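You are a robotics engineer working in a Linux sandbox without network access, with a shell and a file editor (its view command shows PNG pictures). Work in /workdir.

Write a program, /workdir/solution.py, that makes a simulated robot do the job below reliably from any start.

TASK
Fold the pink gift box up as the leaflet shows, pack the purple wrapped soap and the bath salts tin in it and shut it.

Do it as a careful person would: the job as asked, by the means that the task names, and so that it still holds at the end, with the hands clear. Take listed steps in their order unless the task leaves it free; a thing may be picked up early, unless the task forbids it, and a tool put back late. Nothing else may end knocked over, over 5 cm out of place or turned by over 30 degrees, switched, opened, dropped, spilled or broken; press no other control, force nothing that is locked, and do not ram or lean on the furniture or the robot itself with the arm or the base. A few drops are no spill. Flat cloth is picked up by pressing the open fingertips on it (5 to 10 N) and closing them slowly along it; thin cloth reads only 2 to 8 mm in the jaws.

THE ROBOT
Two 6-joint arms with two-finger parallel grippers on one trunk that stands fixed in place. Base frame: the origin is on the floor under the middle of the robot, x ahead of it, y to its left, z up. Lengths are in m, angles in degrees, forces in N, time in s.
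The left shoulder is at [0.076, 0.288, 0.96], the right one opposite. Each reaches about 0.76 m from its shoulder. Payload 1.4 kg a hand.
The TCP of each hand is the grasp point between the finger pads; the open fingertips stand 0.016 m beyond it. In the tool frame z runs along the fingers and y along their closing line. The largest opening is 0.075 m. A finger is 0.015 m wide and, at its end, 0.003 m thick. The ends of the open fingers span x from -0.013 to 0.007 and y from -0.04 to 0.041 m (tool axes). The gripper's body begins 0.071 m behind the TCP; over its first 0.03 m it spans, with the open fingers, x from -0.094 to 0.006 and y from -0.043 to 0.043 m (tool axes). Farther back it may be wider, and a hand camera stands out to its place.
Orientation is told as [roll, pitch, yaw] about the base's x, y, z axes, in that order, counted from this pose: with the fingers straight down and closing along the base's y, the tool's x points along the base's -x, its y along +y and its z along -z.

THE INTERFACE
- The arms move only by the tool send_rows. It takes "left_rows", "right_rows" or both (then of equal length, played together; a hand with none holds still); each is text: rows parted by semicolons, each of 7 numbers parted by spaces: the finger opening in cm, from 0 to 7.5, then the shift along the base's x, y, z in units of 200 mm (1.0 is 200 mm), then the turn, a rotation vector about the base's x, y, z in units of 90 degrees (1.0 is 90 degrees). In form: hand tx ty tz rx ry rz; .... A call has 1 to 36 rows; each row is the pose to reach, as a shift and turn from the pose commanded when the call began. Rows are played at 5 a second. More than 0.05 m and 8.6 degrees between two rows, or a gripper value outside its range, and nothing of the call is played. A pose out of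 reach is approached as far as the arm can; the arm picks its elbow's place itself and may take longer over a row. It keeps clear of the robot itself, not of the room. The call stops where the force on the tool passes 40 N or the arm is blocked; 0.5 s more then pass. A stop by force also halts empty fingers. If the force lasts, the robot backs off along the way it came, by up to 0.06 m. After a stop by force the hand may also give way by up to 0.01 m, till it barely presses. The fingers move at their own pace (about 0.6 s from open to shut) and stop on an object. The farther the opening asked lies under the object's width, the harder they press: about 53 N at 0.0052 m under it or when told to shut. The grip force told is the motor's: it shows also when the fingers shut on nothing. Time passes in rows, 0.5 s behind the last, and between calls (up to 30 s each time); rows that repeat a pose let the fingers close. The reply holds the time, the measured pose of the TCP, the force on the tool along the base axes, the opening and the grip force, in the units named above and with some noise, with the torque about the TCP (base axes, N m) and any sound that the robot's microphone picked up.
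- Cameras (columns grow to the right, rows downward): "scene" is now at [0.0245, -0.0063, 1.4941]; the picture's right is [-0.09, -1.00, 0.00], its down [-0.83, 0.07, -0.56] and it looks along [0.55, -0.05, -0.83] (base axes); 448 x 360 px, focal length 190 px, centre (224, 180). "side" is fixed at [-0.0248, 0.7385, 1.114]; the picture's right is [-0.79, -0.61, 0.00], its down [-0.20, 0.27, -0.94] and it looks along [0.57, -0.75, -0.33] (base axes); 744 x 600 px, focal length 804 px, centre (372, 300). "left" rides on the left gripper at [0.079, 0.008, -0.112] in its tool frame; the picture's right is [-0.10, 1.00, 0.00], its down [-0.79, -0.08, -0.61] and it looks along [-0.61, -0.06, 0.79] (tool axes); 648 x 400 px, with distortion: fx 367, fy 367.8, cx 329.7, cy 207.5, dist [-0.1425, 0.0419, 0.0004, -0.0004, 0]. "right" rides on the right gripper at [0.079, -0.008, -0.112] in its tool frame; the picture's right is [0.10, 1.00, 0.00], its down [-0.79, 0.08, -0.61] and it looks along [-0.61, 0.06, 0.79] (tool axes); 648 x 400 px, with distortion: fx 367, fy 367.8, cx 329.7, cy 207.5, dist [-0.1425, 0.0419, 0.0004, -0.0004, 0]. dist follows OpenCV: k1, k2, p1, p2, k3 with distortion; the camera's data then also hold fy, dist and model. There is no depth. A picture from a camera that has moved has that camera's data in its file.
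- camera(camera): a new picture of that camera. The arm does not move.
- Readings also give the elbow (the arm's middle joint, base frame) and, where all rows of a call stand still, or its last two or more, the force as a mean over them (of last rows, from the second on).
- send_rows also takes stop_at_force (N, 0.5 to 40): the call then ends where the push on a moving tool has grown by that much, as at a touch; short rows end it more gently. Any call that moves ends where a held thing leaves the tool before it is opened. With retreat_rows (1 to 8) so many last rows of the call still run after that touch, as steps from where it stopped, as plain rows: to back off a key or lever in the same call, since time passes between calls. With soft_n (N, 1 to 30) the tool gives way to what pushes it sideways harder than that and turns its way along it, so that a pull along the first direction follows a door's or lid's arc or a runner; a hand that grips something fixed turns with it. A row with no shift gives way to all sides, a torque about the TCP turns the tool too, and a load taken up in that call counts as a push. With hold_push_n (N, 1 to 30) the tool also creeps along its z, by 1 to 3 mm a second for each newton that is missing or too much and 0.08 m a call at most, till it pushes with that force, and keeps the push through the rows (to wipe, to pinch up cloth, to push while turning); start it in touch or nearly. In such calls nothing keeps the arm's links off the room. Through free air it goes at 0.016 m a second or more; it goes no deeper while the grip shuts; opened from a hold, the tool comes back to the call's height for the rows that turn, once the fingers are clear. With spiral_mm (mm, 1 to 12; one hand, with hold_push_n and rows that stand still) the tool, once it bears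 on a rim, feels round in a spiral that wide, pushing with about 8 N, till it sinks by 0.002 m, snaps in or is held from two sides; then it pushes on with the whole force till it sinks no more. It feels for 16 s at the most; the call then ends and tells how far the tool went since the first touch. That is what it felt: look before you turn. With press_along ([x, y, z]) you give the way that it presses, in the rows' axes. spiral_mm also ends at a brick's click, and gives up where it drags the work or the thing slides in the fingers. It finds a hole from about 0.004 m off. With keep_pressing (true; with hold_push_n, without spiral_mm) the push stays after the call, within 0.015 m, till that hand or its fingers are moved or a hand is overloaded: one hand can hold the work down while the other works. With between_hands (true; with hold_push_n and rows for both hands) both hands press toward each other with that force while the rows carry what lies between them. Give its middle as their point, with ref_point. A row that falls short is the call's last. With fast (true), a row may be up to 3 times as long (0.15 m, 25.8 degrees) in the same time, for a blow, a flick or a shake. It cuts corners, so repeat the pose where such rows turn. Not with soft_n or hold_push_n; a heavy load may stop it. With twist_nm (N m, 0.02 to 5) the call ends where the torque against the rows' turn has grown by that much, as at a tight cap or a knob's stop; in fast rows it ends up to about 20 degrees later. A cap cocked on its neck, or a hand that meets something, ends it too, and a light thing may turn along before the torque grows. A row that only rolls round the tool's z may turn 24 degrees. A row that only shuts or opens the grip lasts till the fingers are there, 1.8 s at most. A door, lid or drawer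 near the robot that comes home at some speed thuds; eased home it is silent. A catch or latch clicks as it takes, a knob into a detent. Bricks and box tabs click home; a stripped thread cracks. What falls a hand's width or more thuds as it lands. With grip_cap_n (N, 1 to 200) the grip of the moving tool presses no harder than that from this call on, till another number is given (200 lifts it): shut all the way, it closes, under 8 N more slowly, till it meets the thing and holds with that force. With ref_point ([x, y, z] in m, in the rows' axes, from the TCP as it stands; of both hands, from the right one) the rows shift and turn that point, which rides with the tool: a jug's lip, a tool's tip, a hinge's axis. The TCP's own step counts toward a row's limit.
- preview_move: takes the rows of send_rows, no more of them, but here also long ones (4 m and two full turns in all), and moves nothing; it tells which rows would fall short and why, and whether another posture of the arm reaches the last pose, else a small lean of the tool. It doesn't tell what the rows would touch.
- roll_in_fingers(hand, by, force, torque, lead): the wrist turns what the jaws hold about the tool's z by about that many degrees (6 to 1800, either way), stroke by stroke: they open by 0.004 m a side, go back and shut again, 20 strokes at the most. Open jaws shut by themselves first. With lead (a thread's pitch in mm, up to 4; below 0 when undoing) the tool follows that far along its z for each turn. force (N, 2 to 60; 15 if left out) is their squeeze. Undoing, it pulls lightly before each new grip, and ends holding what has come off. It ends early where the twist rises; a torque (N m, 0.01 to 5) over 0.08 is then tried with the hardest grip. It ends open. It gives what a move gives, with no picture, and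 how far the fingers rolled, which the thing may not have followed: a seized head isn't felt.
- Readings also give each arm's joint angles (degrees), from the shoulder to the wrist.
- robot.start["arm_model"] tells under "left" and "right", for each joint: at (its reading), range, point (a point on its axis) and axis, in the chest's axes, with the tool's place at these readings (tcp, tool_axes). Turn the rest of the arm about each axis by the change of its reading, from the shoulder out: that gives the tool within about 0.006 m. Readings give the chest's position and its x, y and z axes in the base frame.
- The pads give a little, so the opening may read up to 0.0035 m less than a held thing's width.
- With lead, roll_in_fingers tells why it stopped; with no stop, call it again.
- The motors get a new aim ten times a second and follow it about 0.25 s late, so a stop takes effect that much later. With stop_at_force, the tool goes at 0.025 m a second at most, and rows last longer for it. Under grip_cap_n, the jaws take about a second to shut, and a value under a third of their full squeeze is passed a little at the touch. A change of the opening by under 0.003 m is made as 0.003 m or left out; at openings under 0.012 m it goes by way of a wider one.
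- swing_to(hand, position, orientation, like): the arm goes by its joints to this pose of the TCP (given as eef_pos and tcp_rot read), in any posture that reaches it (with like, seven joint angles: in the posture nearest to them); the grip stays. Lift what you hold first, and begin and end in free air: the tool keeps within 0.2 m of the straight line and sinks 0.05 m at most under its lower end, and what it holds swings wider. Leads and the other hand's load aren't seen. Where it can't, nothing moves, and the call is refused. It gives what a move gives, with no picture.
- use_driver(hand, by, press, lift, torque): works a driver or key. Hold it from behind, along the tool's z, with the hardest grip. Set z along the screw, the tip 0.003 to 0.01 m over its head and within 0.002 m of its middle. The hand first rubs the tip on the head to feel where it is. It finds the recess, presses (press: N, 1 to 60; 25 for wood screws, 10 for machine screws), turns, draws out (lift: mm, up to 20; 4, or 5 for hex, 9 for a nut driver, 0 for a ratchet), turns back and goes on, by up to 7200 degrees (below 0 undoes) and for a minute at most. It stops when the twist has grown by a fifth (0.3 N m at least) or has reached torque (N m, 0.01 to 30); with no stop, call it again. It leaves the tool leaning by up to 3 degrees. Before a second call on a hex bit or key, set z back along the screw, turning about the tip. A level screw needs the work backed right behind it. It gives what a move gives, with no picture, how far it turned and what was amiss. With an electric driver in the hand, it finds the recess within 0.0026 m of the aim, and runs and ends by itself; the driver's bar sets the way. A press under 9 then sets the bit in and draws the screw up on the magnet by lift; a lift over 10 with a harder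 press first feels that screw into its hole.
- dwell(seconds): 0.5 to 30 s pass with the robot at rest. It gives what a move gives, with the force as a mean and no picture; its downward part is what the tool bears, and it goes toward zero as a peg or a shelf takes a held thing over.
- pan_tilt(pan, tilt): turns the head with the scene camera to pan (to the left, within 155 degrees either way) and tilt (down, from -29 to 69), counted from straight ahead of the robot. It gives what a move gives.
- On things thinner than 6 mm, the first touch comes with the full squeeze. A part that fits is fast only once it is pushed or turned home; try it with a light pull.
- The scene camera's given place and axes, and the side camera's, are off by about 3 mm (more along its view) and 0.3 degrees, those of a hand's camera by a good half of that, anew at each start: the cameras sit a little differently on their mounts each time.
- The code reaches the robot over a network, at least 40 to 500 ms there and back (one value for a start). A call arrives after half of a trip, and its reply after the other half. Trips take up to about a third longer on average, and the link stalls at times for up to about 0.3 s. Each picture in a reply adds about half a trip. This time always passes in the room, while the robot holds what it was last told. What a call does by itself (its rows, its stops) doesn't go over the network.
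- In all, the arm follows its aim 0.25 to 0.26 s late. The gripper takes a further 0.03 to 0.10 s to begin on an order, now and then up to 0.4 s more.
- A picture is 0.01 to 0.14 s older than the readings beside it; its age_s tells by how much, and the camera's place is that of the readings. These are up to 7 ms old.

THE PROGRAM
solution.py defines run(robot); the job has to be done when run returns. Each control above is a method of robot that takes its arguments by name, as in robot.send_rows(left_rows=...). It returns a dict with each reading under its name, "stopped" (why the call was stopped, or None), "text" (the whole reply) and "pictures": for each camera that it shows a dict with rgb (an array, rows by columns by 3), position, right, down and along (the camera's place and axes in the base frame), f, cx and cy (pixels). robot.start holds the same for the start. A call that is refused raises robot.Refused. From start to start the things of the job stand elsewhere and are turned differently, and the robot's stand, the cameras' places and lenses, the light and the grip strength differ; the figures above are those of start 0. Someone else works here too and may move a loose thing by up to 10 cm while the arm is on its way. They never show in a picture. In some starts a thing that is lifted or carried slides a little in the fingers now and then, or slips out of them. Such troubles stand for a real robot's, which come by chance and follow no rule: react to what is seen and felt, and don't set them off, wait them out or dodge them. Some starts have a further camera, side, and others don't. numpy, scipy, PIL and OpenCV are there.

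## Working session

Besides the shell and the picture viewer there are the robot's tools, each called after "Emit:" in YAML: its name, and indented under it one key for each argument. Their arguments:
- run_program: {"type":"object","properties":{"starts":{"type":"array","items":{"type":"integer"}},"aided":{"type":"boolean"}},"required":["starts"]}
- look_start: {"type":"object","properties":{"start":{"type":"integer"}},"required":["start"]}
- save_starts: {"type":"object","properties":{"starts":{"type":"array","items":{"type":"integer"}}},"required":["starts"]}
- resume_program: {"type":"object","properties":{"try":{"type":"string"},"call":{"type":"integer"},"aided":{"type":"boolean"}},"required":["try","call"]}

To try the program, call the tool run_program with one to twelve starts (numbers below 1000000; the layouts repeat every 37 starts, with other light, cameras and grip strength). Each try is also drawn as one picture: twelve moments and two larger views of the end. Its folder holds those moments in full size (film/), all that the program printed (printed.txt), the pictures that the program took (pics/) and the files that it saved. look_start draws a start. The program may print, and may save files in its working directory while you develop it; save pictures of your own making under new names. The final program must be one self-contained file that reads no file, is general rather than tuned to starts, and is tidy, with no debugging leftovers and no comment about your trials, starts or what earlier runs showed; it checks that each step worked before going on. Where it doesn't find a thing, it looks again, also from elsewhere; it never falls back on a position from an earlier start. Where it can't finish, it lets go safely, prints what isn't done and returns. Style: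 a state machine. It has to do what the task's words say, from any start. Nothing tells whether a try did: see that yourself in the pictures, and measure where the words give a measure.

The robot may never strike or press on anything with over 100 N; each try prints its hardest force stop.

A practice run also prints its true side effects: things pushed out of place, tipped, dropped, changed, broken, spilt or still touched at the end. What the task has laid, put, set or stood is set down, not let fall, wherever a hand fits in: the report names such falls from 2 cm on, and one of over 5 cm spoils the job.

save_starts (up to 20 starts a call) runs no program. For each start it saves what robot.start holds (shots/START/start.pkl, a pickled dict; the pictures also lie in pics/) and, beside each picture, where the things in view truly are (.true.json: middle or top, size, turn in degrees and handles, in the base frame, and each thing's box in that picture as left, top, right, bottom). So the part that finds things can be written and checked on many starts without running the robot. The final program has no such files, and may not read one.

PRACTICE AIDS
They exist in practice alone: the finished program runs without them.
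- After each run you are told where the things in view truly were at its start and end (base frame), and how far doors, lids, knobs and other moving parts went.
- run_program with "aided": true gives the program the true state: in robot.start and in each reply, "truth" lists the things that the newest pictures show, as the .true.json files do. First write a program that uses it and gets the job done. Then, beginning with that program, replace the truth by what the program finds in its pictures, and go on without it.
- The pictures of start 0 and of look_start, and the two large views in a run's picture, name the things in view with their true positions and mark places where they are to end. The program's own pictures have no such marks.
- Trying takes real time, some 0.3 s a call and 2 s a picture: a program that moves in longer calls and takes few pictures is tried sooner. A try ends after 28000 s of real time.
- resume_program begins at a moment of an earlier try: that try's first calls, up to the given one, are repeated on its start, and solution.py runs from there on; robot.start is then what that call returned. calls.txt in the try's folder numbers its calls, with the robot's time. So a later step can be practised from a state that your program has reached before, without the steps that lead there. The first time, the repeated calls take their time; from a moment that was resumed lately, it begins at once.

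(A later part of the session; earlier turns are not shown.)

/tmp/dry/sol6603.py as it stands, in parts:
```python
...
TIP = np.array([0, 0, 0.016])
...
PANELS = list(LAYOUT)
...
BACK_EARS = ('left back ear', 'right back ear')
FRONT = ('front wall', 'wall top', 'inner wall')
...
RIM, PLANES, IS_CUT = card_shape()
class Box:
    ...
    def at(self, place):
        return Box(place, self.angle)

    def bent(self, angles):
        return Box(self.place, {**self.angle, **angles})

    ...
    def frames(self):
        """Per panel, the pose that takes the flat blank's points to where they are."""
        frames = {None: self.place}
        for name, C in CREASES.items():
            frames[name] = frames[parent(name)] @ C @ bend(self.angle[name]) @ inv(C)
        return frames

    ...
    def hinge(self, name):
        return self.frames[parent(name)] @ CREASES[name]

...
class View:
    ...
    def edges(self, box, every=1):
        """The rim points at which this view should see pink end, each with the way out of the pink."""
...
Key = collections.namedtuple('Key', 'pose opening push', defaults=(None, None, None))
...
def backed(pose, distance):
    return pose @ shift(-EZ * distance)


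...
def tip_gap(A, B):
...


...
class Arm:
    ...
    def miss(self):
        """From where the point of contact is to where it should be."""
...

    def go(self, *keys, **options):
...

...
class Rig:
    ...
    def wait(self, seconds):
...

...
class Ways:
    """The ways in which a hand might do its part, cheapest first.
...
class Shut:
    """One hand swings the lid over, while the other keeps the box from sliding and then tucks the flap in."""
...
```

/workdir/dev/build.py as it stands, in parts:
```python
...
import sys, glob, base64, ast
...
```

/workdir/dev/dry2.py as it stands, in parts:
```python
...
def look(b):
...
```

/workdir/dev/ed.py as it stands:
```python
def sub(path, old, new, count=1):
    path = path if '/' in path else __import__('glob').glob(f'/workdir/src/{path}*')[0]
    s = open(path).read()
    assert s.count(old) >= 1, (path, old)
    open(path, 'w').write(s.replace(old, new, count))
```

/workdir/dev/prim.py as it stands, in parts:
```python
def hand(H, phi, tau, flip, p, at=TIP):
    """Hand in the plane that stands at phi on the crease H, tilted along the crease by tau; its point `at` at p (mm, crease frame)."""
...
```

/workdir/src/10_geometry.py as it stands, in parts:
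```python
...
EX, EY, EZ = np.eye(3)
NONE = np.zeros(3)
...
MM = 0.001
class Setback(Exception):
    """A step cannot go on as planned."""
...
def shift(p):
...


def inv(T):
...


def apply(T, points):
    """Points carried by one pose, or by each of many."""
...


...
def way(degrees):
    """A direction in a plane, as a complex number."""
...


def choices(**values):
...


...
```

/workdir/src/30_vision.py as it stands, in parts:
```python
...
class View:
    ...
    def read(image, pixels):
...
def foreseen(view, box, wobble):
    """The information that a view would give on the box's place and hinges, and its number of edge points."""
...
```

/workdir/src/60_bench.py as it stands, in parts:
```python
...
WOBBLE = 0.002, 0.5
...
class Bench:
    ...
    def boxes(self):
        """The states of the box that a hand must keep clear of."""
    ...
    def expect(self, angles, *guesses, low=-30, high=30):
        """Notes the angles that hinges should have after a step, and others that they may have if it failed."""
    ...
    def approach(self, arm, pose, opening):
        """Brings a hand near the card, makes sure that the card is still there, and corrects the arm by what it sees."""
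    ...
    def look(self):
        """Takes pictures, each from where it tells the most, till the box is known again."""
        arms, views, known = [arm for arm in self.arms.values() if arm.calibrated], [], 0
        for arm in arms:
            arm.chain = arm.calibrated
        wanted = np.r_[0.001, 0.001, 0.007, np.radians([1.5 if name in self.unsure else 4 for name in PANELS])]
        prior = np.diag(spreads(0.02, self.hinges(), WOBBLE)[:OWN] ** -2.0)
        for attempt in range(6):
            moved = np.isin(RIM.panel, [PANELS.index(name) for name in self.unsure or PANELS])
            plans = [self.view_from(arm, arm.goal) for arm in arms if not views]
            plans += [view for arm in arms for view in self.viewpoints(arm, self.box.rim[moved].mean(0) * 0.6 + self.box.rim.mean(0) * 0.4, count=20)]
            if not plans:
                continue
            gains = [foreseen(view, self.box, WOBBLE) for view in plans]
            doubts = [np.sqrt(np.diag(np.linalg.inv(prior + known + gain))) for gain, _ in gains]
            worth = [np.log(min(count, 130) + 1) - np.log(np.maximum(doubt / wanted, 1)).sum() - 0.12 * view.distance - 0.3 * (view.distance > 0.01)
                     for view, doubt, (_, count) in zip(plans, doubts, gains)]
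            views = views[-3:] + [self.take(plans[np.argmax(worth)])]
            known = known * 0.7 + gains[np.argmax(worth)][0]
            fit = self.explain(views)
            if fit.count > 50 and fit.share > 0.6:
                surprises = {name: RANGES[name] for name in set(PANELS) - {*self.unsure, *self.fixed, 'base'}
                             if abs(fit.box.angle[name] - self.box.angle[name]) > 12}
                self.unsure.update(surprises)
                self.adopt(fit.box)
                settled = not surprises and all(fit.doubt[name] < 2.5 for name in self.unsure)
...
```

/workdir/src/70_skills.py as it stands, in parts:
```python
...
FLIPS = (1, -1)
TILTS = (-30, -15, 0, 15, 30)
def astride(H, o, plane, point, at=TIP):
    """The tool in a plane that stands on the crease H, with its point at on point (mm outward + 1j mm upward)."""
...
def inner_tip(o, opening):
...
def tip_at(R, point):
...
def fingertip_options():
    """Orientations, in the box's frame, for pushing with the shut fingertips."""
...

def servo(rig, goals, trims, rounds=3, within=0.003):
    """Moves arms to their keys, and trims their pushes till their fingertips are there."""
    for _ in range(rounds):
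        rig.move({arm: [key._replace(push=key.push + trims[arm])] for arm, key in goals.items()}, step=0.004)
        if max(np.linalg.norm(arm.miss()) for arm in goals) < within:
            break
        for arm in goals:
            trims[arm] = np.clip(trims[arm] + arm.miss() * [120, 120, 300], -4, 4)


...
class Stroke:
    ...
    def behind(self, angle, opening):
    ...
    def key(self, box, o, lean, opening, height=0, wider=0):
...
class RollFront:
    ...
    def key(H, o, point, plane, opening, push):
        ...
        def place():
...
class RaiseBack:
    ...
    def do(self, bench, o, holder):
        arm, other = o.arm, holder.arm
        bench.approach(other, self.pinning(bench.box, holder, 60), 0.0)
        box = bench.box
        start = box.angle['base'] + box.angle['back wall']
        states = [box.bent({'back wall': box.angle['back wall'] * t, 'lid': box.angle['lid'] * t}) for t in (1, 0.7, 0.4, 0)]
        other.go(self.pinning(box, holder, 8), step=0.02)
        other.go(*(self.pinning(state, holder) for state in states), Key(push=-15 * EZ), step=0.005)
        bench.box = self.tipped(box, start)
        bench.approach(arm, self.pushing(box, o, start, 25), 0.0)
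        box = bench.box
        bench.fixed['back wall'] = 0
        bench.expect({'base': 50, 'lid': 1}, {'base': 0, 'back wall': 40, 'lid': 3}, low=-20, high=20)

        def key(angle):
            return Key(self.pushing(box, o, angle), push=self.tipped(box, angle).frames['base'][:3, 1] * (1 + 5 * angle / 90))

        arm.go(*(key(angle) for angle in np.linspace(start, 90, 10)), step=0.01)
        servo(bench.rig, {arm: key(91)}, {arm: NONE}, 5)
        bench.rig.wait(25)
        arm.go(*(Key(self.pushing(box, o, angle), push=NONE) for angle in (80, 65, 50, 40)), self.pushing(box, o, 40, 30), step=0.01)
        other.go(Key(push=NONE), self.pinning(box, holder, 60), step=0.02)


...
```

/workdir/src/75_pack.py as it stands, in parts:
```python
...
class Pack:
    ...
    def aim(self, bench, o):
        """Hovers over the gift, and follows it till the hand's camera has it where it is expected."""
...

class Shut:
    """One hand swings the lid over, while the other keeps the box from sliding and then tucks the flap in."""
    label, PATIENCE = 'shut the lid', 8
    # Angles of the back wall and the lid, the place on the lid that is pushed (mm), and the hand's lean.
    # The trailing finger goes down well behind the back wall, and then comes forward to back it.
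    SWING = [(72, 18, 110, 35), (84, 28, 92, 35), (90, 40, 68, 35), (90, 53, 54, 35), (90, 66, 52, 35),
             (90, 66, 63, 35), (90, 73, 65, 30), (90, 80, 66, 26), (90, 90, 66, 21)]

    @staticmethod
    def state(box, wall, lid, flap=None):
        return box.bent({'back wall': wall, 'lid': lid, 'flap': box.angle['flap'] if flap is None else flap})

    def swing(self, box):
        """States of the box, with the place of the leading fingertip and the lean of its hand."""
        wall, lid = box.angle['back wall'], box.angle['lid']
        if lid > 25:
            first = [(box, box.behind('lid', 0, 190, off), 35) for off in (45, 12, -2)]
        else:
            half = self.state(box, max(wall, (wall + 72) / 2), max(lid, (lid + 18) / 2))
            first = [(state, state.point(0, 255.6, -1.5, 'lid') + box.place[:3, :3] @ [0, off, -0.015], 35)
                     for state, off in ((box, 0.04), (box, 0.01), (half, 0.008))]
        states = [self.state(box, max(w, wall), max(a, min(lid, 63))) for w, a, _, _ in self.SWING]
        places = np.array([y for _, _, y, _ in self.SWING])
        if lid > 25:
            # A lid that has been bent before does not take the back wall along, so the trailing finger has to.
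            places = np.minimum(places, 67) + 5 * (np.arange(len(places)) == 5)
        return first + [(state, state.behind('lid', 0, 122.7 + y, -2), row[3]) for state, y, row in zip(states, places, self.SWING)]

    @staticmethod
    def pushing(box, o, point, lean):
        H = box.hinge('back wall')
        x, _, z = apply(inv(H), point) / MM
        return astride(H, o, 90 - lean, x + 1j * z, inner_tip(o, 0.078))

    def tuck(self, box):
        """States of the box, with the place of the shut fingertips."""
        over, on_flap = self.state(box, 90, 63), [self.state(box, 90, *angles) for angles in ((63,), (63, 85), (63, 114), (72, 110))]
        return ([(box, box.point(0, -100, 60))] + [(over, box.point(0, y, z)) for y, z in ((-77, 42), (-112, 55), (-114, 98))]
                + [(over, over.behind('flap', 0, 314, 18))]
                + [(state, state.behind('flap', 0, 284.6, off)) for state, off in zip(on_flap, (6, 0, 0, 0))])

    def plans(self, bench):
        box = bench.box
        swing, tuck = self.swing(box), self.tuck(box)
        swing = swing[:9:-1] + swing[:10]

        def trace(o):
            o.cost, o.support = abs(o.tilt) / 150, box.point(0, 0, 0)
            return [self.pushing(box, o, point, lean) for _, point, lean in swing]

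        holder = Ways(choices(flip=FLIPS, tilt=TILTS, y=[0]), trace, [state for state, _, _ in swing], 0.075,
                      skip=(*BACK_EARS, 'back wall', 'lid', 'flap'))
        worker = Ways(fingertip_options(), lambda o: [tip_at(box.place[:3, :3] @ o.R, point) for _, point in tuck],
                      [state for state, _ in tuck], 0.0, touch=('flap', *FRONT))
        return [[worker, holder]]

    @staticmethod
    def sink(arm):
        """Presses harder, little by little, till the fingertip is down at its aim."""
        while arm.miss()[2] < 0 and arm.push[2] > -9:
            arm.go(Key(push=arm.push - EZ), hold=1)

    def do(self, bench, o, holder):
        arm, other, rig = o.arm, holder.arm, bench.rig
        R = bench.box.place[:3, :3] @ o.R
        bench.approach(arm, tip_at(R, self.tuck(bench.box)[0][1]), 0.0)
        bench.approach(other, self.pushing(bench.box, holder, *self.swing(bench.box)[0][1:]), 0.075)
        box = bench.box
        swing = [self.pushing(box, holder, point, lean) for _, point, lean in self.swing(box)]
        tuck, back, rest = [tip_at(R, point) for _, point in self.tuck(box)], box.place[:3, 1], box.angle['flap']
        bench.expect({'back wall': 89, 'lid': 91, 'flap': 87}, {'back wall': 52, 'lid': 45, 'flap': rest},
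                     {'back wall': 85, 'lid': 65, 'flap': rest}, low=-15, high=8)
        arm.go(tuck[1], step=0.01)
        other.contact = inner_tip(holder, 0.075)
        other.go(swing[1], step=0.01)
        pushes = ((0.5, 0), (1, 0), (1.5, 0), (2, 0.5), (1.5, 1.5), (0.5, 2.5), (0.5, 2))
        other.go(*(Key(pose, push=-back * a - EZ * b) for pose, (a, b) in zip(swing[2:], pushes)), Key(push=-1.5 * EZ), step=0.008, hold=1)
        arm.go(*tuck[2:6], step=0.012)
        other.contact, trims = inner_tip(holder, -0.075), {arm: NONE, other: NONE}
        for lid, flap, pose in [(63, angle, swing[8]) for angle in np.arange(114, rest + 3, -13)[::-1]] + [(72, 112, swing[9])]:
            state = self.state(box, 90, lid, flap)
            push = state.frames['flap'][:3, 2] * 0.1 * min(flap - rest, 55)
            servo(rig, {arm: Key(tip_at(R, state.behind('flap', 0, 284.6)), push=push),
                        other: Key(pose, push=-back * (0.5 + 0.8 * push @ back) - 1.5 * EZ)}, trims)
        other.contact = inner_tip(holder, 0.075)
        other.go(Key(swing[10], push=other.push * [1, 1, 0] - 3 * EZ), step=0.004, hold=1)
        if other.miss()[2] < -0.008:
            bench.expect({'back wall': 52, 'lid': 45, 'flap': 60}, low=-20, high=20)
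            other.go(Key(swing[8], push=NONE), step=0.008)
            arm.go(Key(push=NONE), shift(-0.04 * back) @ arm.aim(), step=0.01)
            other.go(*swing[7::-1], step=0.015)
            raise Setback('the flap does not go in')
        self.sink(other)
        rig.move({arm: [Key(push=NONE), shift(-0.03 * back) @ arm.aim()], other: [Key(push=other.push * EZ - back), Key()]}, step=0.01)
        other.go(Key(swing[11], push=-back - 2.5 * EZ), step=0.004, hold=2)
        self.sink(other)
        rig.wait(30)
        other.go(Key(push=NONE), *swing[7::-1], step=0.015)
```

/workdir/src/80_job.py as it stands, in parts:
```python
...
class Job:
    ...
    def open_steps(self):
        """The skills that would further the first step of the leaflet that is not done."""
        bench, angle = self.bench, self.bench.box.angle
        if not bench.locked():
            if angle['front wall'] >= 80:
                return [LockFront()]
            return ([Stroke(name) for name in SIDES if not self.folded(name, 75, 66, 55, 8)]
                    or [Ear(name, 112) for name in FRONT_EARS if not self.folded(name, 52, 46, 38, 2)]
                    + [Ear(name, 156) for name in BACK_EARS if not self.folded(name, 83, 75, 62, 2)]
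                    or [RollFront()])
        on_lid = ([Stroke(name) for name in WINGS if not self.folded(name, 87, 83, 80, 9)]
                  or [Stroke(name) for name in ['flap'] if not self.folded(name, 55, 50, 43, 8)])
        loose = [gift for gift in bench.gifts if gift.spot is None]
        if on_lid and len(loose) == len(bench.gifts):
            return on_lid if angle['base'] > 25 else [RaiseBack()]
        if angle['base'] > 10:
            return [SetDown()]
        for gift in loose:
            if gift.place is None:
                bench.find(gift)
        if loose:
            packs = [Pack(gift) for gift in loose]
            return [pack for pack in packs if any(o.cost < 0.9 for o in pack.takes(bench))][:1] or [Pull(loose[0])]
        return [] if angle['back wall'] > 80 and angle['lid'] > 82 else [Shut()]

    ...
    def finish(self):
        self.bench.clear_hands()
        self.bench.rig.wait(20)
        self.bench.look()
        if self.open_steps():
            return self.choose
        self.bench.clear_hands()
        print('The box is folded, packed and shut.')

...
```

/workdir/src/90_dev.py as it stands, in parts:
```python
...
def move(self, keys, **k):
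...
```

```bash
cd /workdir; cp -r src /tmp/src_105; cat > /tmp/e2.py <<'EOF'
exec(open('/workdir/dev/ed.py').read())
s = open('/workdir/src/75_pack.py').read()
s = s[:s.index('class Shut:')] + '''class Shut:
    """One hand swings the lid over, while the other keeps the box from sliding and then tucks the flap in."""
    label, PATIENCE = 'shut the lid', 12
    # Angles of the back wall and the lid, the place on the lid that is pushed (mm), and the hand's lean.
    # The trailing finger goes down well behind the back wall, and then comes forward to back it.
    FRESH = [(72, 18, 110, 35), (84, 28, 92, 35), (90, 40, 68, 35), (90, 53, 54, 35), (90, 64, 52, 35)]
    # A lid that has been bent before does not take the back wall along so far.
    BENT = [(54, 52, 67, 35), (58, 58, 67, 35), (65, 68, 55, 35), (70, 76, 50, 35), (80, 70, 52, 35)]
    CLOSING = [(90, 64, 64, 35), (90, 73, 65, 30), (90, 80, 66, 26), (90, 90, 66, 21)]
    # Pushed from the front, the back wall leans out to this angle, where the wings catch on the back ears.
    CAUGHT = 86

    @staticmethod
    def state(box, wall, lid, flap=None):
        return box.bent({'back wall': wall, 'lid': lid, 'flap': box.angle['flap'] if flap is None else flap})

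    def swing(self, box):
        """States of the box, with the place of the leading fingertip and the lean of its hand."""
        wall, lid = box.angle['back wall'], box.angle['lid']
        if lid > 25:
            first = [(box, box.behind('lid', 0, 190, off), 35) for off in (45, 12, -2)]
        else:
            half = self.state(box, max(wall, (wall + 72) / 2), max(lid, (lid + 18) / 2))
            first = [(state, state.point(0, 255.6, -1.5, 'lid') + box.place[:3, :3] @ [0, off, -0.015], 35)
                     for state, off in ((box, 0.04), (box, 0.01), (half, 0.008))]
        rows = (self.BENT if lid > 25 else self.FRESH) + self.CLOSING
        states = [self.state(box, max(w, wall), max(a, min(lid, 63))) for w, a, _, _ in rows]
        return first + [(state, state.behind('lid', 0, 122.7 + y, -2), lean) for state, (_, _, y, lean) in zip(states, rows)]

    @staticmethod
    def pushing(box, o, point, lean):
        H = box.hinge('back wall')
        x, _, z = apply(inv(H), point) / MM
        return astride(H, o, 90 - lean, x + 1j * z, inner_tip(o, 0.078))

    def tuck(self, box):
        """States of the box, with the place of the shut fingertips."""
        over, on_flap = self.state(box, 90, 63), [self.state(box, 90, *angles) for angles in ((63,), (63, 85), (63, 117), (72, 110))]
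        return ([(box, box.point(0, -100, 60))] + [(over, box.point(0, y, z)) for y, z in ((-77, 42), (-112, 55), (-114, 98))]
                + [(over, over.behind('flap', 0, 314, 18))]
                + [(state, state.behind('flap', 0, 283.6, off)) for state, off in zip(on_flap, (8, 0, 0, 0))])

    def plans(self, bench):
        box = bench.box
        swing, tuck = self.swing(box), self.tuck(box)
        swing = swing[:9:-1] + swing[:10]

        def swinging(o):
            o.cost, o.support = abs(o.tilt) / 150, box.point(0, 0, 0)
            return [self.pushing(box, o, point, lean) for _, point, lean in swing]

        def tucking(o):
            o.cost += 0.6 * max(0.45 - o.R[1, 2], 0)
            return [tip_at(box.place[:3, :3] @ o.R, point) for _, point in tuck]

        return [[Ways(fingertip_options(), tucking, [state for state, _ in tuck], 0.0, touch=('flap', *FRONT)),
                 Ways(choices(flip=FLIPS, tilt=TILTS, y=[0]), swinging, [state for state, _, _ in swing], 0.075,
                      skip=(*BACK_EARS, 'back wall', 'lid', 'flap'))]]

    def held(self, box, holder):
        """The box as the holder has it: slid back onto the trailing finger, with the lid under the leading one."""
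        tips = apply(inv(box.place) @ holder.arm.pose(), [inner_tip(holder, 0.078), inner_tip(holder, -0.075)])
        lead, trail = tips / MM @ [0, 1, 1j]
        slid = np.clip(trail.real - 75.4, -10, 16)
        slope = np.degrees(np.angle(lead - slid - 71.5 - 51.2 * way(self.CAUGHT))) + abs(holder.tilt) / 14
        return box.at(box.place @ shift(EY * slid * MM)).bent({'back wall': self.CAUGHT, 'lid': slope - self.CAUGHT})

    @staticmethod
    def on_flap(state, R):
        """The tool with the corner of its shut fingertips on the flap, and clear of the front wall."""
        inward = state.frames['flap'][:3, 2]
        point = state.point(0, 283.6, -1.5, 'flap') - inward * (np.abs(inward @ R[:, :2]) @ [0.005, 0.003])
        return tip_at(R, point + EZ * max(state.point(0, 0, 59)[2] - point[2], 0))

    def bend_flap(self, box, o, holder):
        """Pushes the flap over till it hangs straight down, following the box as it gives way. Gives the box's state."""
        arm, other, R, back = o.arm, holder.arm, box.place[:3, :3] @ o.R, box.place[:3, 1]
        trim, rest, other.contact = NONE, box.angle['flap'], TIP
        for flap in np.arange(118, rest + 3, -11)[::-1]:
            for attempt in range(4):
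                state = self.held(box, holder).bent({'flap': flap})
                pose = self.on_flap(state, R)
                if attempt and np.linalg.norm(tip_gap(pose, arm.pose())[:3]) < 0.0035:
                    break
                trim = np.clip(trim + bool(attempt) * arm.miss() * [120, 120, 300], -4, 4)
                push = state.frames['flap'][:3, 2] * 0.07 * min(flap - rest, 50) + trim
                arm.rig.move({arm: [Key(pose, push=push)], other: [Key(push=-0.7 * back * (1 + push @ back) - 1.5 * EZ)]}, step=0.004)
        return state

    @staticmethod
    def sink(arm, most):
        """Presses harder, little by little, till the fingertip is down at its aim."""
        while arm.miss()[2] < 0 and arm.push[2] > -most:
            arm.go(Key(push=arm.push - EZ), hold=1)

    def do(self, bench, o, holder):
        arm, other, rig = o.arm, holder.arm, bench.rig
        R = bench.box.place[:3, :3] @ o.R
        bench.approach(arm, tip_at(R, self.tuck(bench.box)[0][1]), 0.0)
        bench.approach(other, self.pushing(bench.box, holder, *self.swing(bench.box)[0][1:]), 0.075)
        box = bench.box
        swing = [self.pushing(box, holder, point, lean) for _, point, lean in self.swing(box)]
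        tuck, back, rest = [tip_at(R, point) for _, point in self.tuck(box)], box.place[:3, 1], box.angle['flap']
        bench.expect({'back wall': 89, 'lid': 91, 'flap': 87}, {'back wall': 52, 'lid': 45, 'flap': rest},
                     {'back wall': 85, 'lid': 65, 'flap': rest}, low=-15, high=8)
        arm.go(tuck[1], step=0.01)
        other.contact = inner_tip(holder, 0.075)
        other.go(swing[1], step=0.01)
        pushes = ((0.5, 0), (1, 0), (1.5, 0), (2, 0.5), (1.5, 1.5), (0.5, 2.5), (0.7, 2), (0.7, 1.5))
        other.go(*(Key(pose, push=-back * a - EZ * b) for pose, (a, b) in zip(swing[2:9] + swing[8:9], pushes)), step=0.008, hold=1)
        arm.go(*tuck[2:6], step=0.012)
        state = self.bend_flap(box, o, holder)
        lower = [self.on_flap(self.state(state, self.CAUGHT, state.angle['lid'] + more, 118 - 0.8 * more), R) for more in (9, 15)]
        rig.move({arm: lower, other: [Key(pose, push=other.push - EZ) for pose in swing[9:11]]}, step=0.003, hold=1)
        other.contact = inner_tip(holder, 0.075)
        self.sink(other, 7)
        away = [Key(push=NONE), shift(-0.015 * back) @ backed(arm.aim(), 0.035)]
        if self.held(box, holder).angle['lid'] + self.CAUGHT < 163:
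            bench.expect({'back wall': 52, 'lid': 45, 'flap': 60}, low=-20, high=20)
            rig.move({arm: away, other: [Key(swing[8], push=NONE), Key()]}, step=0.008)
            other.go(*swing[7::-1], step=0.015)
            raise Setback('the flap does not go in')
        rig.move({arm: away, other: [Key(push=other.push * EZ - back), Key()]}, step=0.008)
        other.go(Key(swing[11], push=-back - 2.5 * EZ), step=0.004, hold=2)
        self.sink(other, 9)
        rig.wait(30)
        other.go(Key(push=NONE), *swing[7::-1], step=0.015)
'''
open('/workdir/src/75_pack.py', 'w').write(s)
sub('70', '''def servo(rig, goals, trims, rounds=3, within=0.003):
    """Moves arms to their keys, and trims their pushes till their fingertips are there."""
    for _ in range(rounds):
        rig.move({arm: [key._replace(push=key.push + trims[arm])] for arm, key in goals.items()}, step=0.004)
        if max(np.linalg.norm(arm.miss()) for arm in goals) < within:
            break
        for arm in goals:
            trims[arm] = np.clip(trims[arm] + arm.miss() * [120, 120, 300], -4, 4)
''', '''def trimmed(trim, arm):
    """What to add to a push, so that the fingertip gets nearer to its aim than it did with this trim."""
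    return np.clip(trim + arm.miss() * [120, 120, 300], -4, 4)


def servo(arm, key):
    """Moves to a key, and trims its push till the fingertip is there."""
    trim = NONE
    for _ in range(5):
        arm.go(key._replace(push=key.push + trim), step=0.004)
        if np.linalg.norm(arm.miss()) < 0.003:
            break
        trim = trimmed(trim, arm)
''')
sub('70', "servo(bench.rig, {arm: key(91)}, {arm: NONE}, 5)", "servo(arm, key(91))")
sub('75', "trim = np.clip(trim + bool(attempt) * arm.miss() * [120, 120, 300], -4, 4)", "trim = trimmed(trim, arm) if attempt else trim")
sub('60', """            gains = [foreseen(view, self.box, WOBBLE) for view in plans]
""", """            gains = [foreseen(view, self.box, WOBBLE) for view in plans]
""")
EOF
python3 /tmp/e2.py; sed -n 1,191p src/30_vision.py; grep -n "def apply" -A8 src/10_geometry.py
```

```text
# ---------------------------------------------------------------- fitting the card to pictures

class View:
    """A picture freed of its lens distortion, with the pose that its camera is believed to have."""

    def __init__(self, picture, pose):
        rgb, self.pose, self.f = picture['rgb'], pose, picture['f']
        centre = np.array([picture['cx'], picture['cy']]) - 0.5
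        lens = np.array([[self.f, 0, centre[0]], [0, picture.get('fy', self.f), centre[1]], [0, 0, 1]])
        border = np.array([48, 24]) * ('dist' in picture)
        self.centre, self.size = centre + border, np.array(rgb.shape[1::-1]) + 2 * border
        plain = np.array([[self.f, 0, self.centre[0]], [0, self.f, self.centre[1]], [0, 0, 1]])
        maps = cv2.initUndistortRectifyMap(lens, np.array(picture.get('dist', np.zeros(5)), float), None, plain,
                                           tuple(map(int, self.size)), cv2.CV_32FC1)
        self.rgb = cv2.remap(rgb, *maps, cv2.INTER_LINEAR, borderMode=cv2.BORDER_REPLICATE)
        self.clear = cv2.remap(np.pad(np.ones(np.subtract(rgb.shape[:2], 6), np.uint8), 3), *maps, cv2.INTER_NEAREST)
        r, g, b = self.colours(0.7)
        # Where the light burns the card out it is white, not pink.
        white, dark, purple = np.maximum(b - 205, 0), np.maximum(60 - r, 0), np.maximum(b - r - 20, 0)
        self.pink = np.clip(r + b - 2 * g + 0.8 * white - 0.5 * dark - 6 * purple, -25, 70)

    def colours(self, blur):
        return cv2.split(cv2.GaussianBlur(self.rgb.astype(np.float32), (0, 0), blur))

    def project(self, points):
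        """Pixels and depths."""
        p = apply(inv(self.pose), points)
        return p[..., :2] / np.maximum(p[..., 2:], 0.01) * self.f + self.centre, p[..., 2]

    def rays(self, pixels):
        return np.c_[(pixels - self.centre) / self.f, np.ones(len(pixels))] @ self.pose[:3, :3].T

    def on_level(self, pixels, z):
        rays = self.rays(pixels)
        return self.pose[:3, 3] + rays * ((z - self.pose[2, 3]) / np.minimum(rays[:, 2:], -1e-3))

    @staticmethod
    def read(image, pixels):
        rows = np.asarray(pixels, np.float32).reshape(-1, pixels.shape[-2], 2)
        if not rows.size:
            return np.zeros(pixels.shape[:-1], image.dtype)
        parts = [cv2.remap(image, rows[i:i + 30000], None, cv2.INTER_LINEAR) for i in range(0, len(rows), 30000)]
        return np.concatenate(parts).reshape(pixels.shape[:-1])

    def hide(self, points, margin=5):
        """Leaves out the part of the picture that a convex thing with these points covers."""
        pixels, depth = self.project(points)
        if (depth > 0.02).sum() > 2:
            hull = cv2.convexHull(np.clip(pixels[depth > 0.02], -3000, 3000).astype(np.int32))
            cv2.fillConvexPoly(self.clear, hull, 0)
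            cv2.polylines(self.clear, [hull], True, 0, 2 * margin)

    def edges(self, box, every=1):
        """The rim points at which this view should see pink end, each with the way out of the pink."""
        eye, R = self.pose[:3, 3], box.stack[RIM.panel[::every], :3, :3]
        up, out = np.r_[R[:, :, 2], -R[:, :, 2]], np.tile(np.einsum('nij,nj->ni', R, RIM.out[::every]), (2, 1))
        points = np.tile(box.rim[::every], (2, 1)) + up * HALF_CARD * MM
        pixels, depth = self.project(points)
        facing = np.maximum(np.sum(up * (eye - points), 1), np.sum(out * (eye - points), 1)) > 0
        i = np.flatnonzero(facing & (depth > 0.04) & (self.read(self.clear, pixels) > 0))
        along = self.project(points[i] + MM * np.cross(up[i], out[i]))[0] - pixels[i]
        scale = np.linalg.norm(along, axis=1) + 1e-9
        across = along[:, ::-1] * [1, -1] / scale[:, None]
        near, pink = (v.reshape(4, -1) for v in box.cast(eye, self.rays(np.vstack([pixels[i] + d * across for d in (-1, 1, -6, 6)]))))
        keep = (pink[0] != pink[1]) & (pink[2] != pink[3]) & (near[:2].max(0) * (depth[i] - 0.004) < 1) & (scale * depth[i] > 0.25 * MM * self.f)
        i, across = i[keep], (across * np.where(pink[:1].T, 1, -1))[keep]
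        return SimpleNamespace(point=points[i], pixel=pixels[i], depth=depth[i], across=across,
                               panel=np.tile(RIM.panel[::every], 2)[i],
                               length=np.tile(RIM.length[::every], 2)[i] * scale[keep] * every / MM)

    def steps(self, edges, reach):
        """Offsets across the edges, and by how much the pink drops at each."""
        offsets = np.arange(-reach - 1.5, reach + 1.51, 0.5)
        line = edges.pixel[:, None] + offsets[:, None] * edges.across[:, None]
        along = edges.across[:, None, ::-1] * [1, -1]
        pink = np.mean([self.read(self.pink, line + t * along) for t in (-4, -2, 0, 2, 4)], 0)
        seen = self.read(self.clear, line)
        drop = (pink[:, :-6] + pink[:, 1:-5] - pink[:, 5:-1] - pink[:, 6:]) / 2
        return offsets[3:-3], drop * seen[:, :-6] * seen[:, 6:]

    def odds(self):
        """From -1 where there is no card to 1 where there is."""
        return np.clip((cv2.GaussianBlur(self.pink, (0, 0), 1.2) - 17) / 12, -1, 1) * self.clear

    def agreement(self, box, every=2):
        """Pixels of the card's edges that the picture bears out, less those that it does not, plus pink covered."""
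        edges = self.edges(box, every)
        offsets, drop = self.steps(edges, 2.5)
        found = (np.minimum(drop / 28, 1) * (1 - (offsets / 4) ** 2)).max(1, initial=0)
        grid = np.mgrid[4:self.size[0]:8, 4:self.size[1]:8].reshape(2, -1).T
        grid = grid[self.clear[grid[:, 1], grid[:, 0]] > 0]
        pink = box.cast(self.pose[:3, 3], self.rays(grid))[1]
        return edges.length @ (found - 0.4) + 2.5 * self.odds[grid[pink, 1], grid[pink, 0]].sum()


def search(views, images, points, weights, place, reach, swing, step=0.012, turn_step=8.0):
    """The place near a given one at which the weighted points gather the most of the images."""
    x, y, yaw = *place[:2, 3], heading(place)
    for _ in range(3):
        xs, ys, yaws = (c + np.arange(-np.ceil(r / s), np.ceil(r / s) + 1) * s for c, r, s in (
            (x, np.ravel(reach)[0], step), (y, np.ravel(reach)[-1], step), (yaw, swing, turn_step)))
        spots = np.array([(a, b, 0) for a in xs for b in ys])[:, None]
        scores = np.array([sum(view.read(image, view.project(apply(lying(0, 0, a, place[2, 3]), points) + spots)[0])
                               for view, image in zip(views, images)) @ weights for a in yaws])
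        i, j = np.unravel_index(scores.argmax(), scores.shape)
        x, y, yaw = *spots[j, 0, :2], yaws[i]
        reach, swing, step, turn_step = step, min(swing, turn_step), step / 3, turn_step / 3
    return lying(x, y, yaw, place[2, 3]), scores.max() / np.abs(weights).sum()


def relocate(views, box, reach, swing, steps=(0.01, 6), skip=()):
    """Finds the box, folded as it is, after it has moved."""
    keep = ~np.isin(RIM.panel, [PANELS.index(name) for name in skip])
    inward = np.einsum('nij,nj->ni', box.stack[RIM.panel, :3, :3], RIM.out) * 0.004
    points = apply(inv(box.place), (box.rim - inward)[keep])[::4]
    images = [np.minimum(view.odds, 2 * view.odds) for view in views]
    return box.at(search(views, images, points, np.ones(len(points)), box.place, reach, swing, *steps)[0])


OWN = 3 + len(PANELS)


def sensitivity(view, box, e):
    """How far each edge point moves across its edge (pixels) with the box's place, its hinges and the view's pose."""
    H = np.array([box.hinge(name) for name in PANELS])
    slope = np.c_[e.across * view.f, -np.sum(e.across * (e.pixel - view.centre), 1)] / e.depth[:, None] @ view.pose[:3, :3].T
    moments = np.cross(e.point[:, None] - H[:, :3, 3], slope[:, None])
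    return np.c_[slope[:, :2], np.cross(e.point - box.place[:3, 3], slope)[:, 2],
                 -np.einsum('nki,ki->nk', moments, H[:, :3, 1]) * CARRIES[e.panel],
                 -slope, -np.cross(e.point - view.pose[:3, 3], slope)]


def spreads(slide, hinges, wobble, views=1):
    return np.r_[slide, slide, slide / 0.15, np.radians([hinges[name] for name in PANELS]),
                 np.tile(np.repeat([wobble[0], np.radians(wobble[1])], 3), views)]


def foreseen(view, box, wobble):
    """The information that a view would give on the box's place and hinges, and its number of edge points."""
    J = sensitivity(view, box, view.edges(box, 2))
    N = J.T @ J + np.diag(spreads(np.inf, dict.fromkeys(PANELS, np.inf), wobble) ** -2.0)
    return N[:OWN, :OWN] - N[:OWN, OWN:] @ np.linalg.solve(N[OWN:, OWN:], N[OWN:, :OWN]), 2 * len(J)


def refine(views, box, slide, hinges, wobble, reaches=(14, 8, 5, 3)):
    """Fits the box's place, its hinges and the views' poses to the edges in the views.

    slide (m), hinges (degrees per panel) and wobble (m and degrees) say how far these may be off. The result
    holds the box, corrected copies of the views, how many edge points were found and which panels were not.
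    """
    views, spread = [copy.copy(view) for view in views], spreads(slide, hinges, wobble, len(views))
    prior, total = np.diag(spread ** -2.0), np.zeros(len(spread))
    for reach in reaches:
        rows, drops, panels = [], [], []
        for v, view in enumerate(views):
            e = view.edges(box)
            offsets, drop = view.steps(e, reach)
            J = np.zeros((len(drop), len(spread)))
            J[:, np.r_[:OWN, OWN + 6 * v:OWN + 6 * v + 6]] = sensitivity(view, box, e)
            rows.append(J), drops.append(drop), panels.append(e.panel)
        J, drop, panels, step = np.vstack(rows), np.vstack(drops), np.concatenate(panels), np.zeros(len(spread))
        peak = np.pad((drop[:, 1:-1] >= drop[:, :-2]) & (drop[:, 1:-1] > drop[:, 2:]), ((0, 0), (1, 1)))
        strength, each = peak * np.clip(drop / 25 - 0.25, 0, 1), np.arange(len(drop))
        for window in np.geomspace(reach, max(0.8, reach / 4), 6):
            match = strength / (1 + ((offsets - (J @ step)[:, None]) / window) ** 2) ** 2
            j = np.clip(match.argmax(1), 1, len(offsets) - 2)
            a, b, c = (drop[each, j + d] for d in (-1, 0, 1))
            target = offsets[j] + 0.5 * np.clip(0.5 * (a - c) / np.minimum(a - 2 * b + c, -1e-6), -1, 1)
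            weighted = J.T * match[each, j] / (1.5 * window) ** 2
            normal = weighted @ J + prior
            step = np.linalg.solve(normal, weighted @ target - prior @ total)
        total += step
        box = Box(lying(*box.place[:2, 3] + step[:2], heading(box.place) + np.degrees(step[2])),
                  {name: box.angle[name] + d for name, d in zip(PANELS, np.degrees(step[3:OWN]))})
        for view, d in zip(views, step[OWN:].reshape(-1, 6)):
            view.pose = shift(d[:3]) @ about(view.pose[:3, 3], d[3:]) @ view.pose
    found, covariance = (strength[each, j] > 0.2) & (np.abs(target - J @ step) < 1.5), np.linalg.inv(normal)
    hits, tries = np.bincount(panels, found, len(PANELS)), np.bincount(panels, minlength=len(PANELS))
    return SimpleNamespace(box=box, views=views, count=found.sum(), expected=len(found), covariance=covariance,
                           share=found.sum() / max(len(found), 1), score=sum(view.agreement(box) for view in views),
                           doubt=dict(zip(PANELS, np.degrees(np.sqrt(np.diag(covariance)[3:OWN])))),
                           missed=[name for name, hit, n in zip(PANELS, hits, tries) if hit < 0.45 * n - 3])


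def scan(views, box, name, low, high):
    """The box with one hinge at the angle that agrees best with the views."""
    trials = [box.bent({name: angle}) for angle in np.arange(low, high + 1, 3.0)]
    return max(trials, key=lambda trial: sum(view.agreement(trial) for view in views))


65:def apply(T, points):
66-    """Points carried by one pose, or by each of many."""
67-    points = np.asarray(points, float)
68-    if T.ndim == 2:
69-        return points @ T[:3, :3].T + T[:3, 3]
70-    return points @ np.swapaxes(T[:, :3, :3], 1, 2) + T[:, None, :3, 3]
71-
72-
73-def about(point, vector):
```

```bash
cd /workdir; cat > /tmp/e3.py <<'EOF'
exec(open('/workdir/dev/ed.py').read())
sub('75', "for more in (9, 15)]", "for more in (8, 14.5)]")
sub('75', """    CAUGHT = 86
""", """    CAUGHT = 86
    SPRUNG, FLAP_OUT = {'back wall': 52, 'lid': 46}, {'back wall': 89, 'lid': 84, 'flap': 38}
""")
sub('75', """        bench.expect({'back wall': 89, 'lid': 91, 'flap': 87}, {'back wall': 52, 'lid': 45, 'flap': rest},
                     {'back wall': 85, 'lid': 65, 'flap': rest}, low=-15, high=8)
""", """        bench.expect({'back wall': 89, 'lid': 91, 'flap': 87}, {**self.SPRUNG, 'flap': rest},
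                     {'back wall': 85, 'lid': 65, 'flap': rest}, self.FLAP_OUT, low=-15, high=8)
""")
sub('75', "bench.expect({'back wall': 52, 'lid': 45, 'flap': 60}, low=-20, high=20)", "bench.expect({**self.SPRUNG, 'flap': 60}, bench.box.angle, low=-20, high=20)")
sub('60', """            moved = np.isin(RIM.panel, [PANELS.index(name) for name in self.unsure or PANELS])
""", """            panels = [PANELS.index(name) for name in self.unsure or PANELS]
            moved = np.isin(RIM.panel, panels)
""")
sub('60', """                     for view, doubt, (_, count) in zip(plans, doubts, gains)]
""", """                     + sum(0.5 * np.log(min(np.isin(view.edges(guess, 3).panel, panels).sum(), 25) + 1) for guess in self.boxes()[1:])
                     for view, doubt, (_, count) in zip(plans, doubts, gains)]
""")
sub('80', "return [] if angle['back wall'] > 80 and angle['lid'] > 82 else [Shut()]", "return [] if angle['back wall'] > 80 and angle['lid'] > 82 and angle['flap'] > 52 else [Shut()]")
sub('80', """        self.bench.rig.wait(20)
        self.bench.look()""", """        self.bench.rig.wait(20)
        self.bench.expect({}, {**Shut.SPRUNG, 'flap': 60}, Shut.FLAP_OUT)
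        self.bench.look()""")
EOF
python3 /tmp/e3.py; cat dev/dry2.py | head -120
```

```text
"""Dry run: perfect robot, perfect eyes. dry2.py layouts..."""
import sys, os, glob, pickle, json
text = '\n\n'.join(open(f).read().strip('\n') + '\n' for f in sorted(glob.glob('/workdir/src/[1-9]*.py'))).replace('#CONFIG#', "CONFIG = dict(pics=0, save=0, moves=0)")
os.makedirs('/tmp/dry', exist_ok=True); open('/tmp/dry/sol%d.py' % os.getpid(), 'w').write(text)
exec(compile(text, '/tmp/dry/sol%d.py' % os.getpid(), 'exec'))
LAY = pickle.load(open('/workdir/dev/layouts.pkl', 'rb'))
class Fake:
    class Refused(Exception): pass
    def __init__(s, start):
        s.start = dict(start); s.st = {k: v for k, v in start.items() if k not in ('pictures',)}; s.pics = start['pictures']
        s.T = {h: frame(from_rpy(start[h + '_tcp_rot']), start[h + '_eef_pos']) for h in HANDS}; s.rows = 0; s.held = 0
    def put(s, h, T):
        s.T[h] = T; s.st[h + '_eef_pos'] = T[:3, 3].tolist(); s.st[h + '_tcp_rot'] = to_rpy(T[:3, :3]).tolist()
    def reply(s, t=0): s.st['time'] += t + 0.8; return {**s.st, 'stopped': None, 'text': 'heard: click' if isinstance(DEV.job and DEV.job.skill, LockFront) and t == 0.6000000000000001 * 0 + s.mark else ''}
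    mark = -1
    def send_rows(s, left_rows=None, right_rows=None, **k):
        for h, rows in (('left', left_rows), ('right', right_rows)):
            if not rows: continue
            A = s.T[h]; n = len(rows.split(';')); assert n <= 36
            for r in rows.split(';'):
                v = np.array(r.split(), float); T = frame(turn(v[4:] * np.pi / 2) @ A[:3, :3], A[:3, 3] + v[1:4] * 0.2); d = gap(T, s.T[h])
                assert np.linalg.norm(d[:3]) <= 0.05 and np.degrees(np.linalg.norm(d[3:])) <= 8.6 and 0 <= v[0] <= 7.5, ('row', h, d, v)
                s.put(h, T); s.st[h + '_grip_width'] = v[0] / 100; s.rows += 1
                if k.get('grip_cap_n') in (15, 40) and isinstance(DEV.job.skill, Pack): s.held = DEV.job.skill.gift.size[1]
                if k.get('grip_cap_n') == 200: s.held = 0
                if k.get('grip_cap_n') == 10 and isinstance(DEV.job.skill, Stroke) and DEV.job.bench.box.angle[DEV.job.skill.name] < 25: v[0] += 0.7 + (DEV.job.bench.box.angle[DEV.job.skill.name] > 20) * 1.4
                s.st[h + '_grip_width'] = max(s.held, v[0] / 100)
        return s.reply(n * 0.2)
    def swing_to(s, hand, position, orientation, **k): s.put(hand, frame(from_rpy(orientation), position)); return s.reply(2)
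    def dwell(s, seconds): return s.reply(seconds)
    def pan_tilt(s, **k): return s.reply()
def survey(b, pan):
    t = L['truth']['pink gift box']; g = [L['truth'].get(x.name) for x in b.gifts]
    tray = L['tray'] if K not in (1, 21) else lying(*(np.array(g[0]['centre'][:2]) + g[1]['centre'][:2]) / 2, g[0]['yaw'] + 90, TABLE)
    b.planner, b.box = Planner(b.rig, L['table'], L['leaflet'] if K != 26 else L['table'] @ shift((0.38, 0, 0)), tray), b.box.at(lying(*t['centre'][:2], t['yaw']))
def look(b):
    if isinstance(DEV.job.skill, LockFront): b.rig.clicks = 2
    if 'noisy' in sys.argv and DEV.calls > 3:
        p, old = b.box.place, getattr(DEV, 'old', b.box.place); flat = max(b.box.angle[s] for s in SIDES) < 60
        xy = p[:2, 3] + (old[:2, 3] - p[:2, 3]) * RNG.uniform(0, 0.4) * flat + RNG.normal(0, 0.003, 2)
        b.box = b.box.at(lying(*xy, heading(p) + RNG.normal(0, 1.5)))
        b.box = b.box.bent({n: b.box.angle[n] + RNG.normal(-2, 3) for n in b.unsure if n not in FRONT and b.box.angle[n] > 5 and not isinstance(DEV.job.skill, Shut)})
    DEV.old = b.box.place
    b.adopt(b.box); b.unsure, b.guesses = {}, []; P('SEEN', est_box(b.box))
    plans = [v for a in b.arms.values() if a.calibrated for v in b.viewpoints(a, b.box.rim.mean(0), count=10)]
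    if not plans: P('NO VIEW')
    else: b.take(min(plans, key=lambda v: v.distance))
def calibrate(b, arm): arm.calibrated = arm.chain
def gfind(g, views, near, reach):
    if g.place is not None: return g.place
    if g.name in TRUE: return TRUE[g.name]
    t = L['truth'][g.name]; return lying(*t['centre'][:2], t['yaw'], TABLE + 0.003 + g.size[2])
_find = Bench.find
def find(b, g):
    if g.place is not None: TRUE[g.name] = g.place
    if isinstance(DEV.job.skill, Pull) and b.hunted: TRUE[g.name] = shift(-unit(g.place[:3, 3] * [1, 1, 0]) * 0.05) @ g.place
    _find(b, g)
def picture(arm): return Bench.view_from(arm, arm.goal)
Bench.survey, Bench.look, Bench.calibrate, Bench.glance, Gift.find, Arm.picture, Bench.find = survey, look, calibrate, lambda b, a: None, gfind, picture, find
NOTE = lambda *a: None
Arm.miss = lambda a: NONE
Stroke.felt = lambda s, box, o: (-1.6, o.behind - 0.01 * (DEV.calls % 2))
_print = lambda *a, **k: __builtins__.print(*a, **k) if 'file' in k else None
for K in map(int, [a for a in sys.argv[1:] if a.isdigit()]):
    L = LAY[K]; os.makedirs(f'/tmp/dry/{K}', exist_ok=True); os.chdir(f'/tmp/dry/{K}'); DEV.out = None; DEV.calls = 0; DEV.job = None; TRUE = {}; RNG = np.random.default_rng(K + int(os.environ.get('SEED', 0)))
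    f = Fake(pickle.load(open(f'/workdir/shots/{K}/start.pkl', 'rb')))
    if 'prof' in sys.argv:
        import cProfile, pstats; cProfile.run('run(f)', '/tmp/dry/prof'); pstats.Stats('/tmp/dry/prof').sort_stats('cumtime').print_stats(35)
    else: run(f)
    lines = open('out.txt').read().splitlines()
    __builtins__.print(K, f"edge {L['table'][0, 3]:.2f} yaw {L['truth']['pink gift box']['yaw']:.0f}", lines[-1].split(']')[0][:40], 'carries', sum('CARRY' in l for l in lines), 'works', sum('WORK' in l for l in lines),
                       [l.split('PRINT ')[1][:60] for l in lines if 'PRINT' in l][-4:], 'CRASH' * any('CRASH' in l for l in lines), flush=True)
```

```bash
cd /workdir; cat > /tmp/e4.py <<'EOF'
exec(open('/workdir/dev/ed.py').read())
sub('75', """    SPRUNG, FLAP_OUT = {'back wall': 52, 'lid': 46}, {'back wall': 89, 'lid': 84, 'flap': 38}
""", """    SPRUNG = {'back wall': 52, 'lid': 46, 'flap': 60}
""")
sub('75', "'flap': rest}, self.FLAP_OUT, low", "'flap': rest}, low")
sub('75', "bench.expect({**self.SPRUNG, 'flap': 60}, bench.box.angle,", "bench.expect(self.SPRUNG, bench.box.angle,")
sub('80', " and angle['flap'] > 52 else", " else")
sub('80', "self.bench.expect({}, {**Shut.SPRUNG, 'flap': 60}, Shut.FLAP_OUT)", "self.bench.expect({}, Shut.SPRUNG)")
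sub('60', "panels = [PANELS.index(name) for name in self.unsure or PANELS]", "panels = [PANELS.index(name) for name in self.unsure or PANELS]")
EOF
python3 /tmp/e4.py; export OMP_NUM_THREADS=1 OPENBLAS_NUM_THREADS=1; (timeout 500 python3 dev/dry2.py 36 > /tmp/d1.txt 2>&1 &) ; timeout 500 python3 dev/dry2.py noisy 23; sleep 20; cat /tmp/d1.txt; grep -h -A12 "WORK shut" /tmp/dry/23/out.txt /tmp/dry/36/out.txt | cut -c1-200
```

```text
23 edge 0.26 yaw -9 [443 t1596 c99 carries 11 works 29 ['The box is folded, packed and shut.'] 
[400 t1444 c98] == WORK shut the lid right cost=0.18 | left flip=-1 tilt=0 y=0 cost=0.01
[436 t1548 c99] SEEN 429,99,721 yaw 23.1 fw=90 wt=86 iw=93 bw=89 lid=91 flap=87 rs=89 rfe=90 rbe=85 rw=93 ls=89 lfe=90 lbe=87 lw=92
[437 t1551 c99] == finish
[441 t1586 c99] SEEN 430,100,721 yaw 21.9 fw=90 wt=86 iw=93 bw=89 lid=91 flap=87 rs=89 rfe=90 rbe=85 rw=93 ls=89 lfe=90 lbe=87 lw=92
[443 t1596 c99] PRINT The box is folded, packed and shut.
[443 t1596 c99] END  {'fold the left side': 3, 'fold the right side': 3, 'fold the right front ear': 1, 'fold the left front ear': 1, 'fold the right back ear': 1, 'fold the left back ear': 2, 'roll t
```

```bash
cd /workdir; sleep 45; cat /tmp/d1.txt; tail -3 /tmp/dry/36/out.txt | cut -c1-200; python3 dev/build.py moves=2 time=3600
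```

```text
36 edge 0.26 yaw -17 [411 t1460 c133 carries 12 works 26 ['The box is folded, packed and shut.'] 
[409 t1449 c132] SEEN 394,66,721 yaw 161.5 fw=90 wt=86 iw=93 bw=89 lid=91 flap=87 rs=89 rfe=90 rbe=87 rw=97 ls=89 lfe=90 lbe=87 lw=97
[411 t1460 c133] PRINT The box is folded, packed and shut.
[411 t1460 c133] END  {'fold the left side': 3, 'fold the right side': 3, 'fold the left front ear': 1, 'fold the right back ear': 1, 'fold the right front ear': 1, 'fold the left back ear': 1, 'roll 
2642 lines
```

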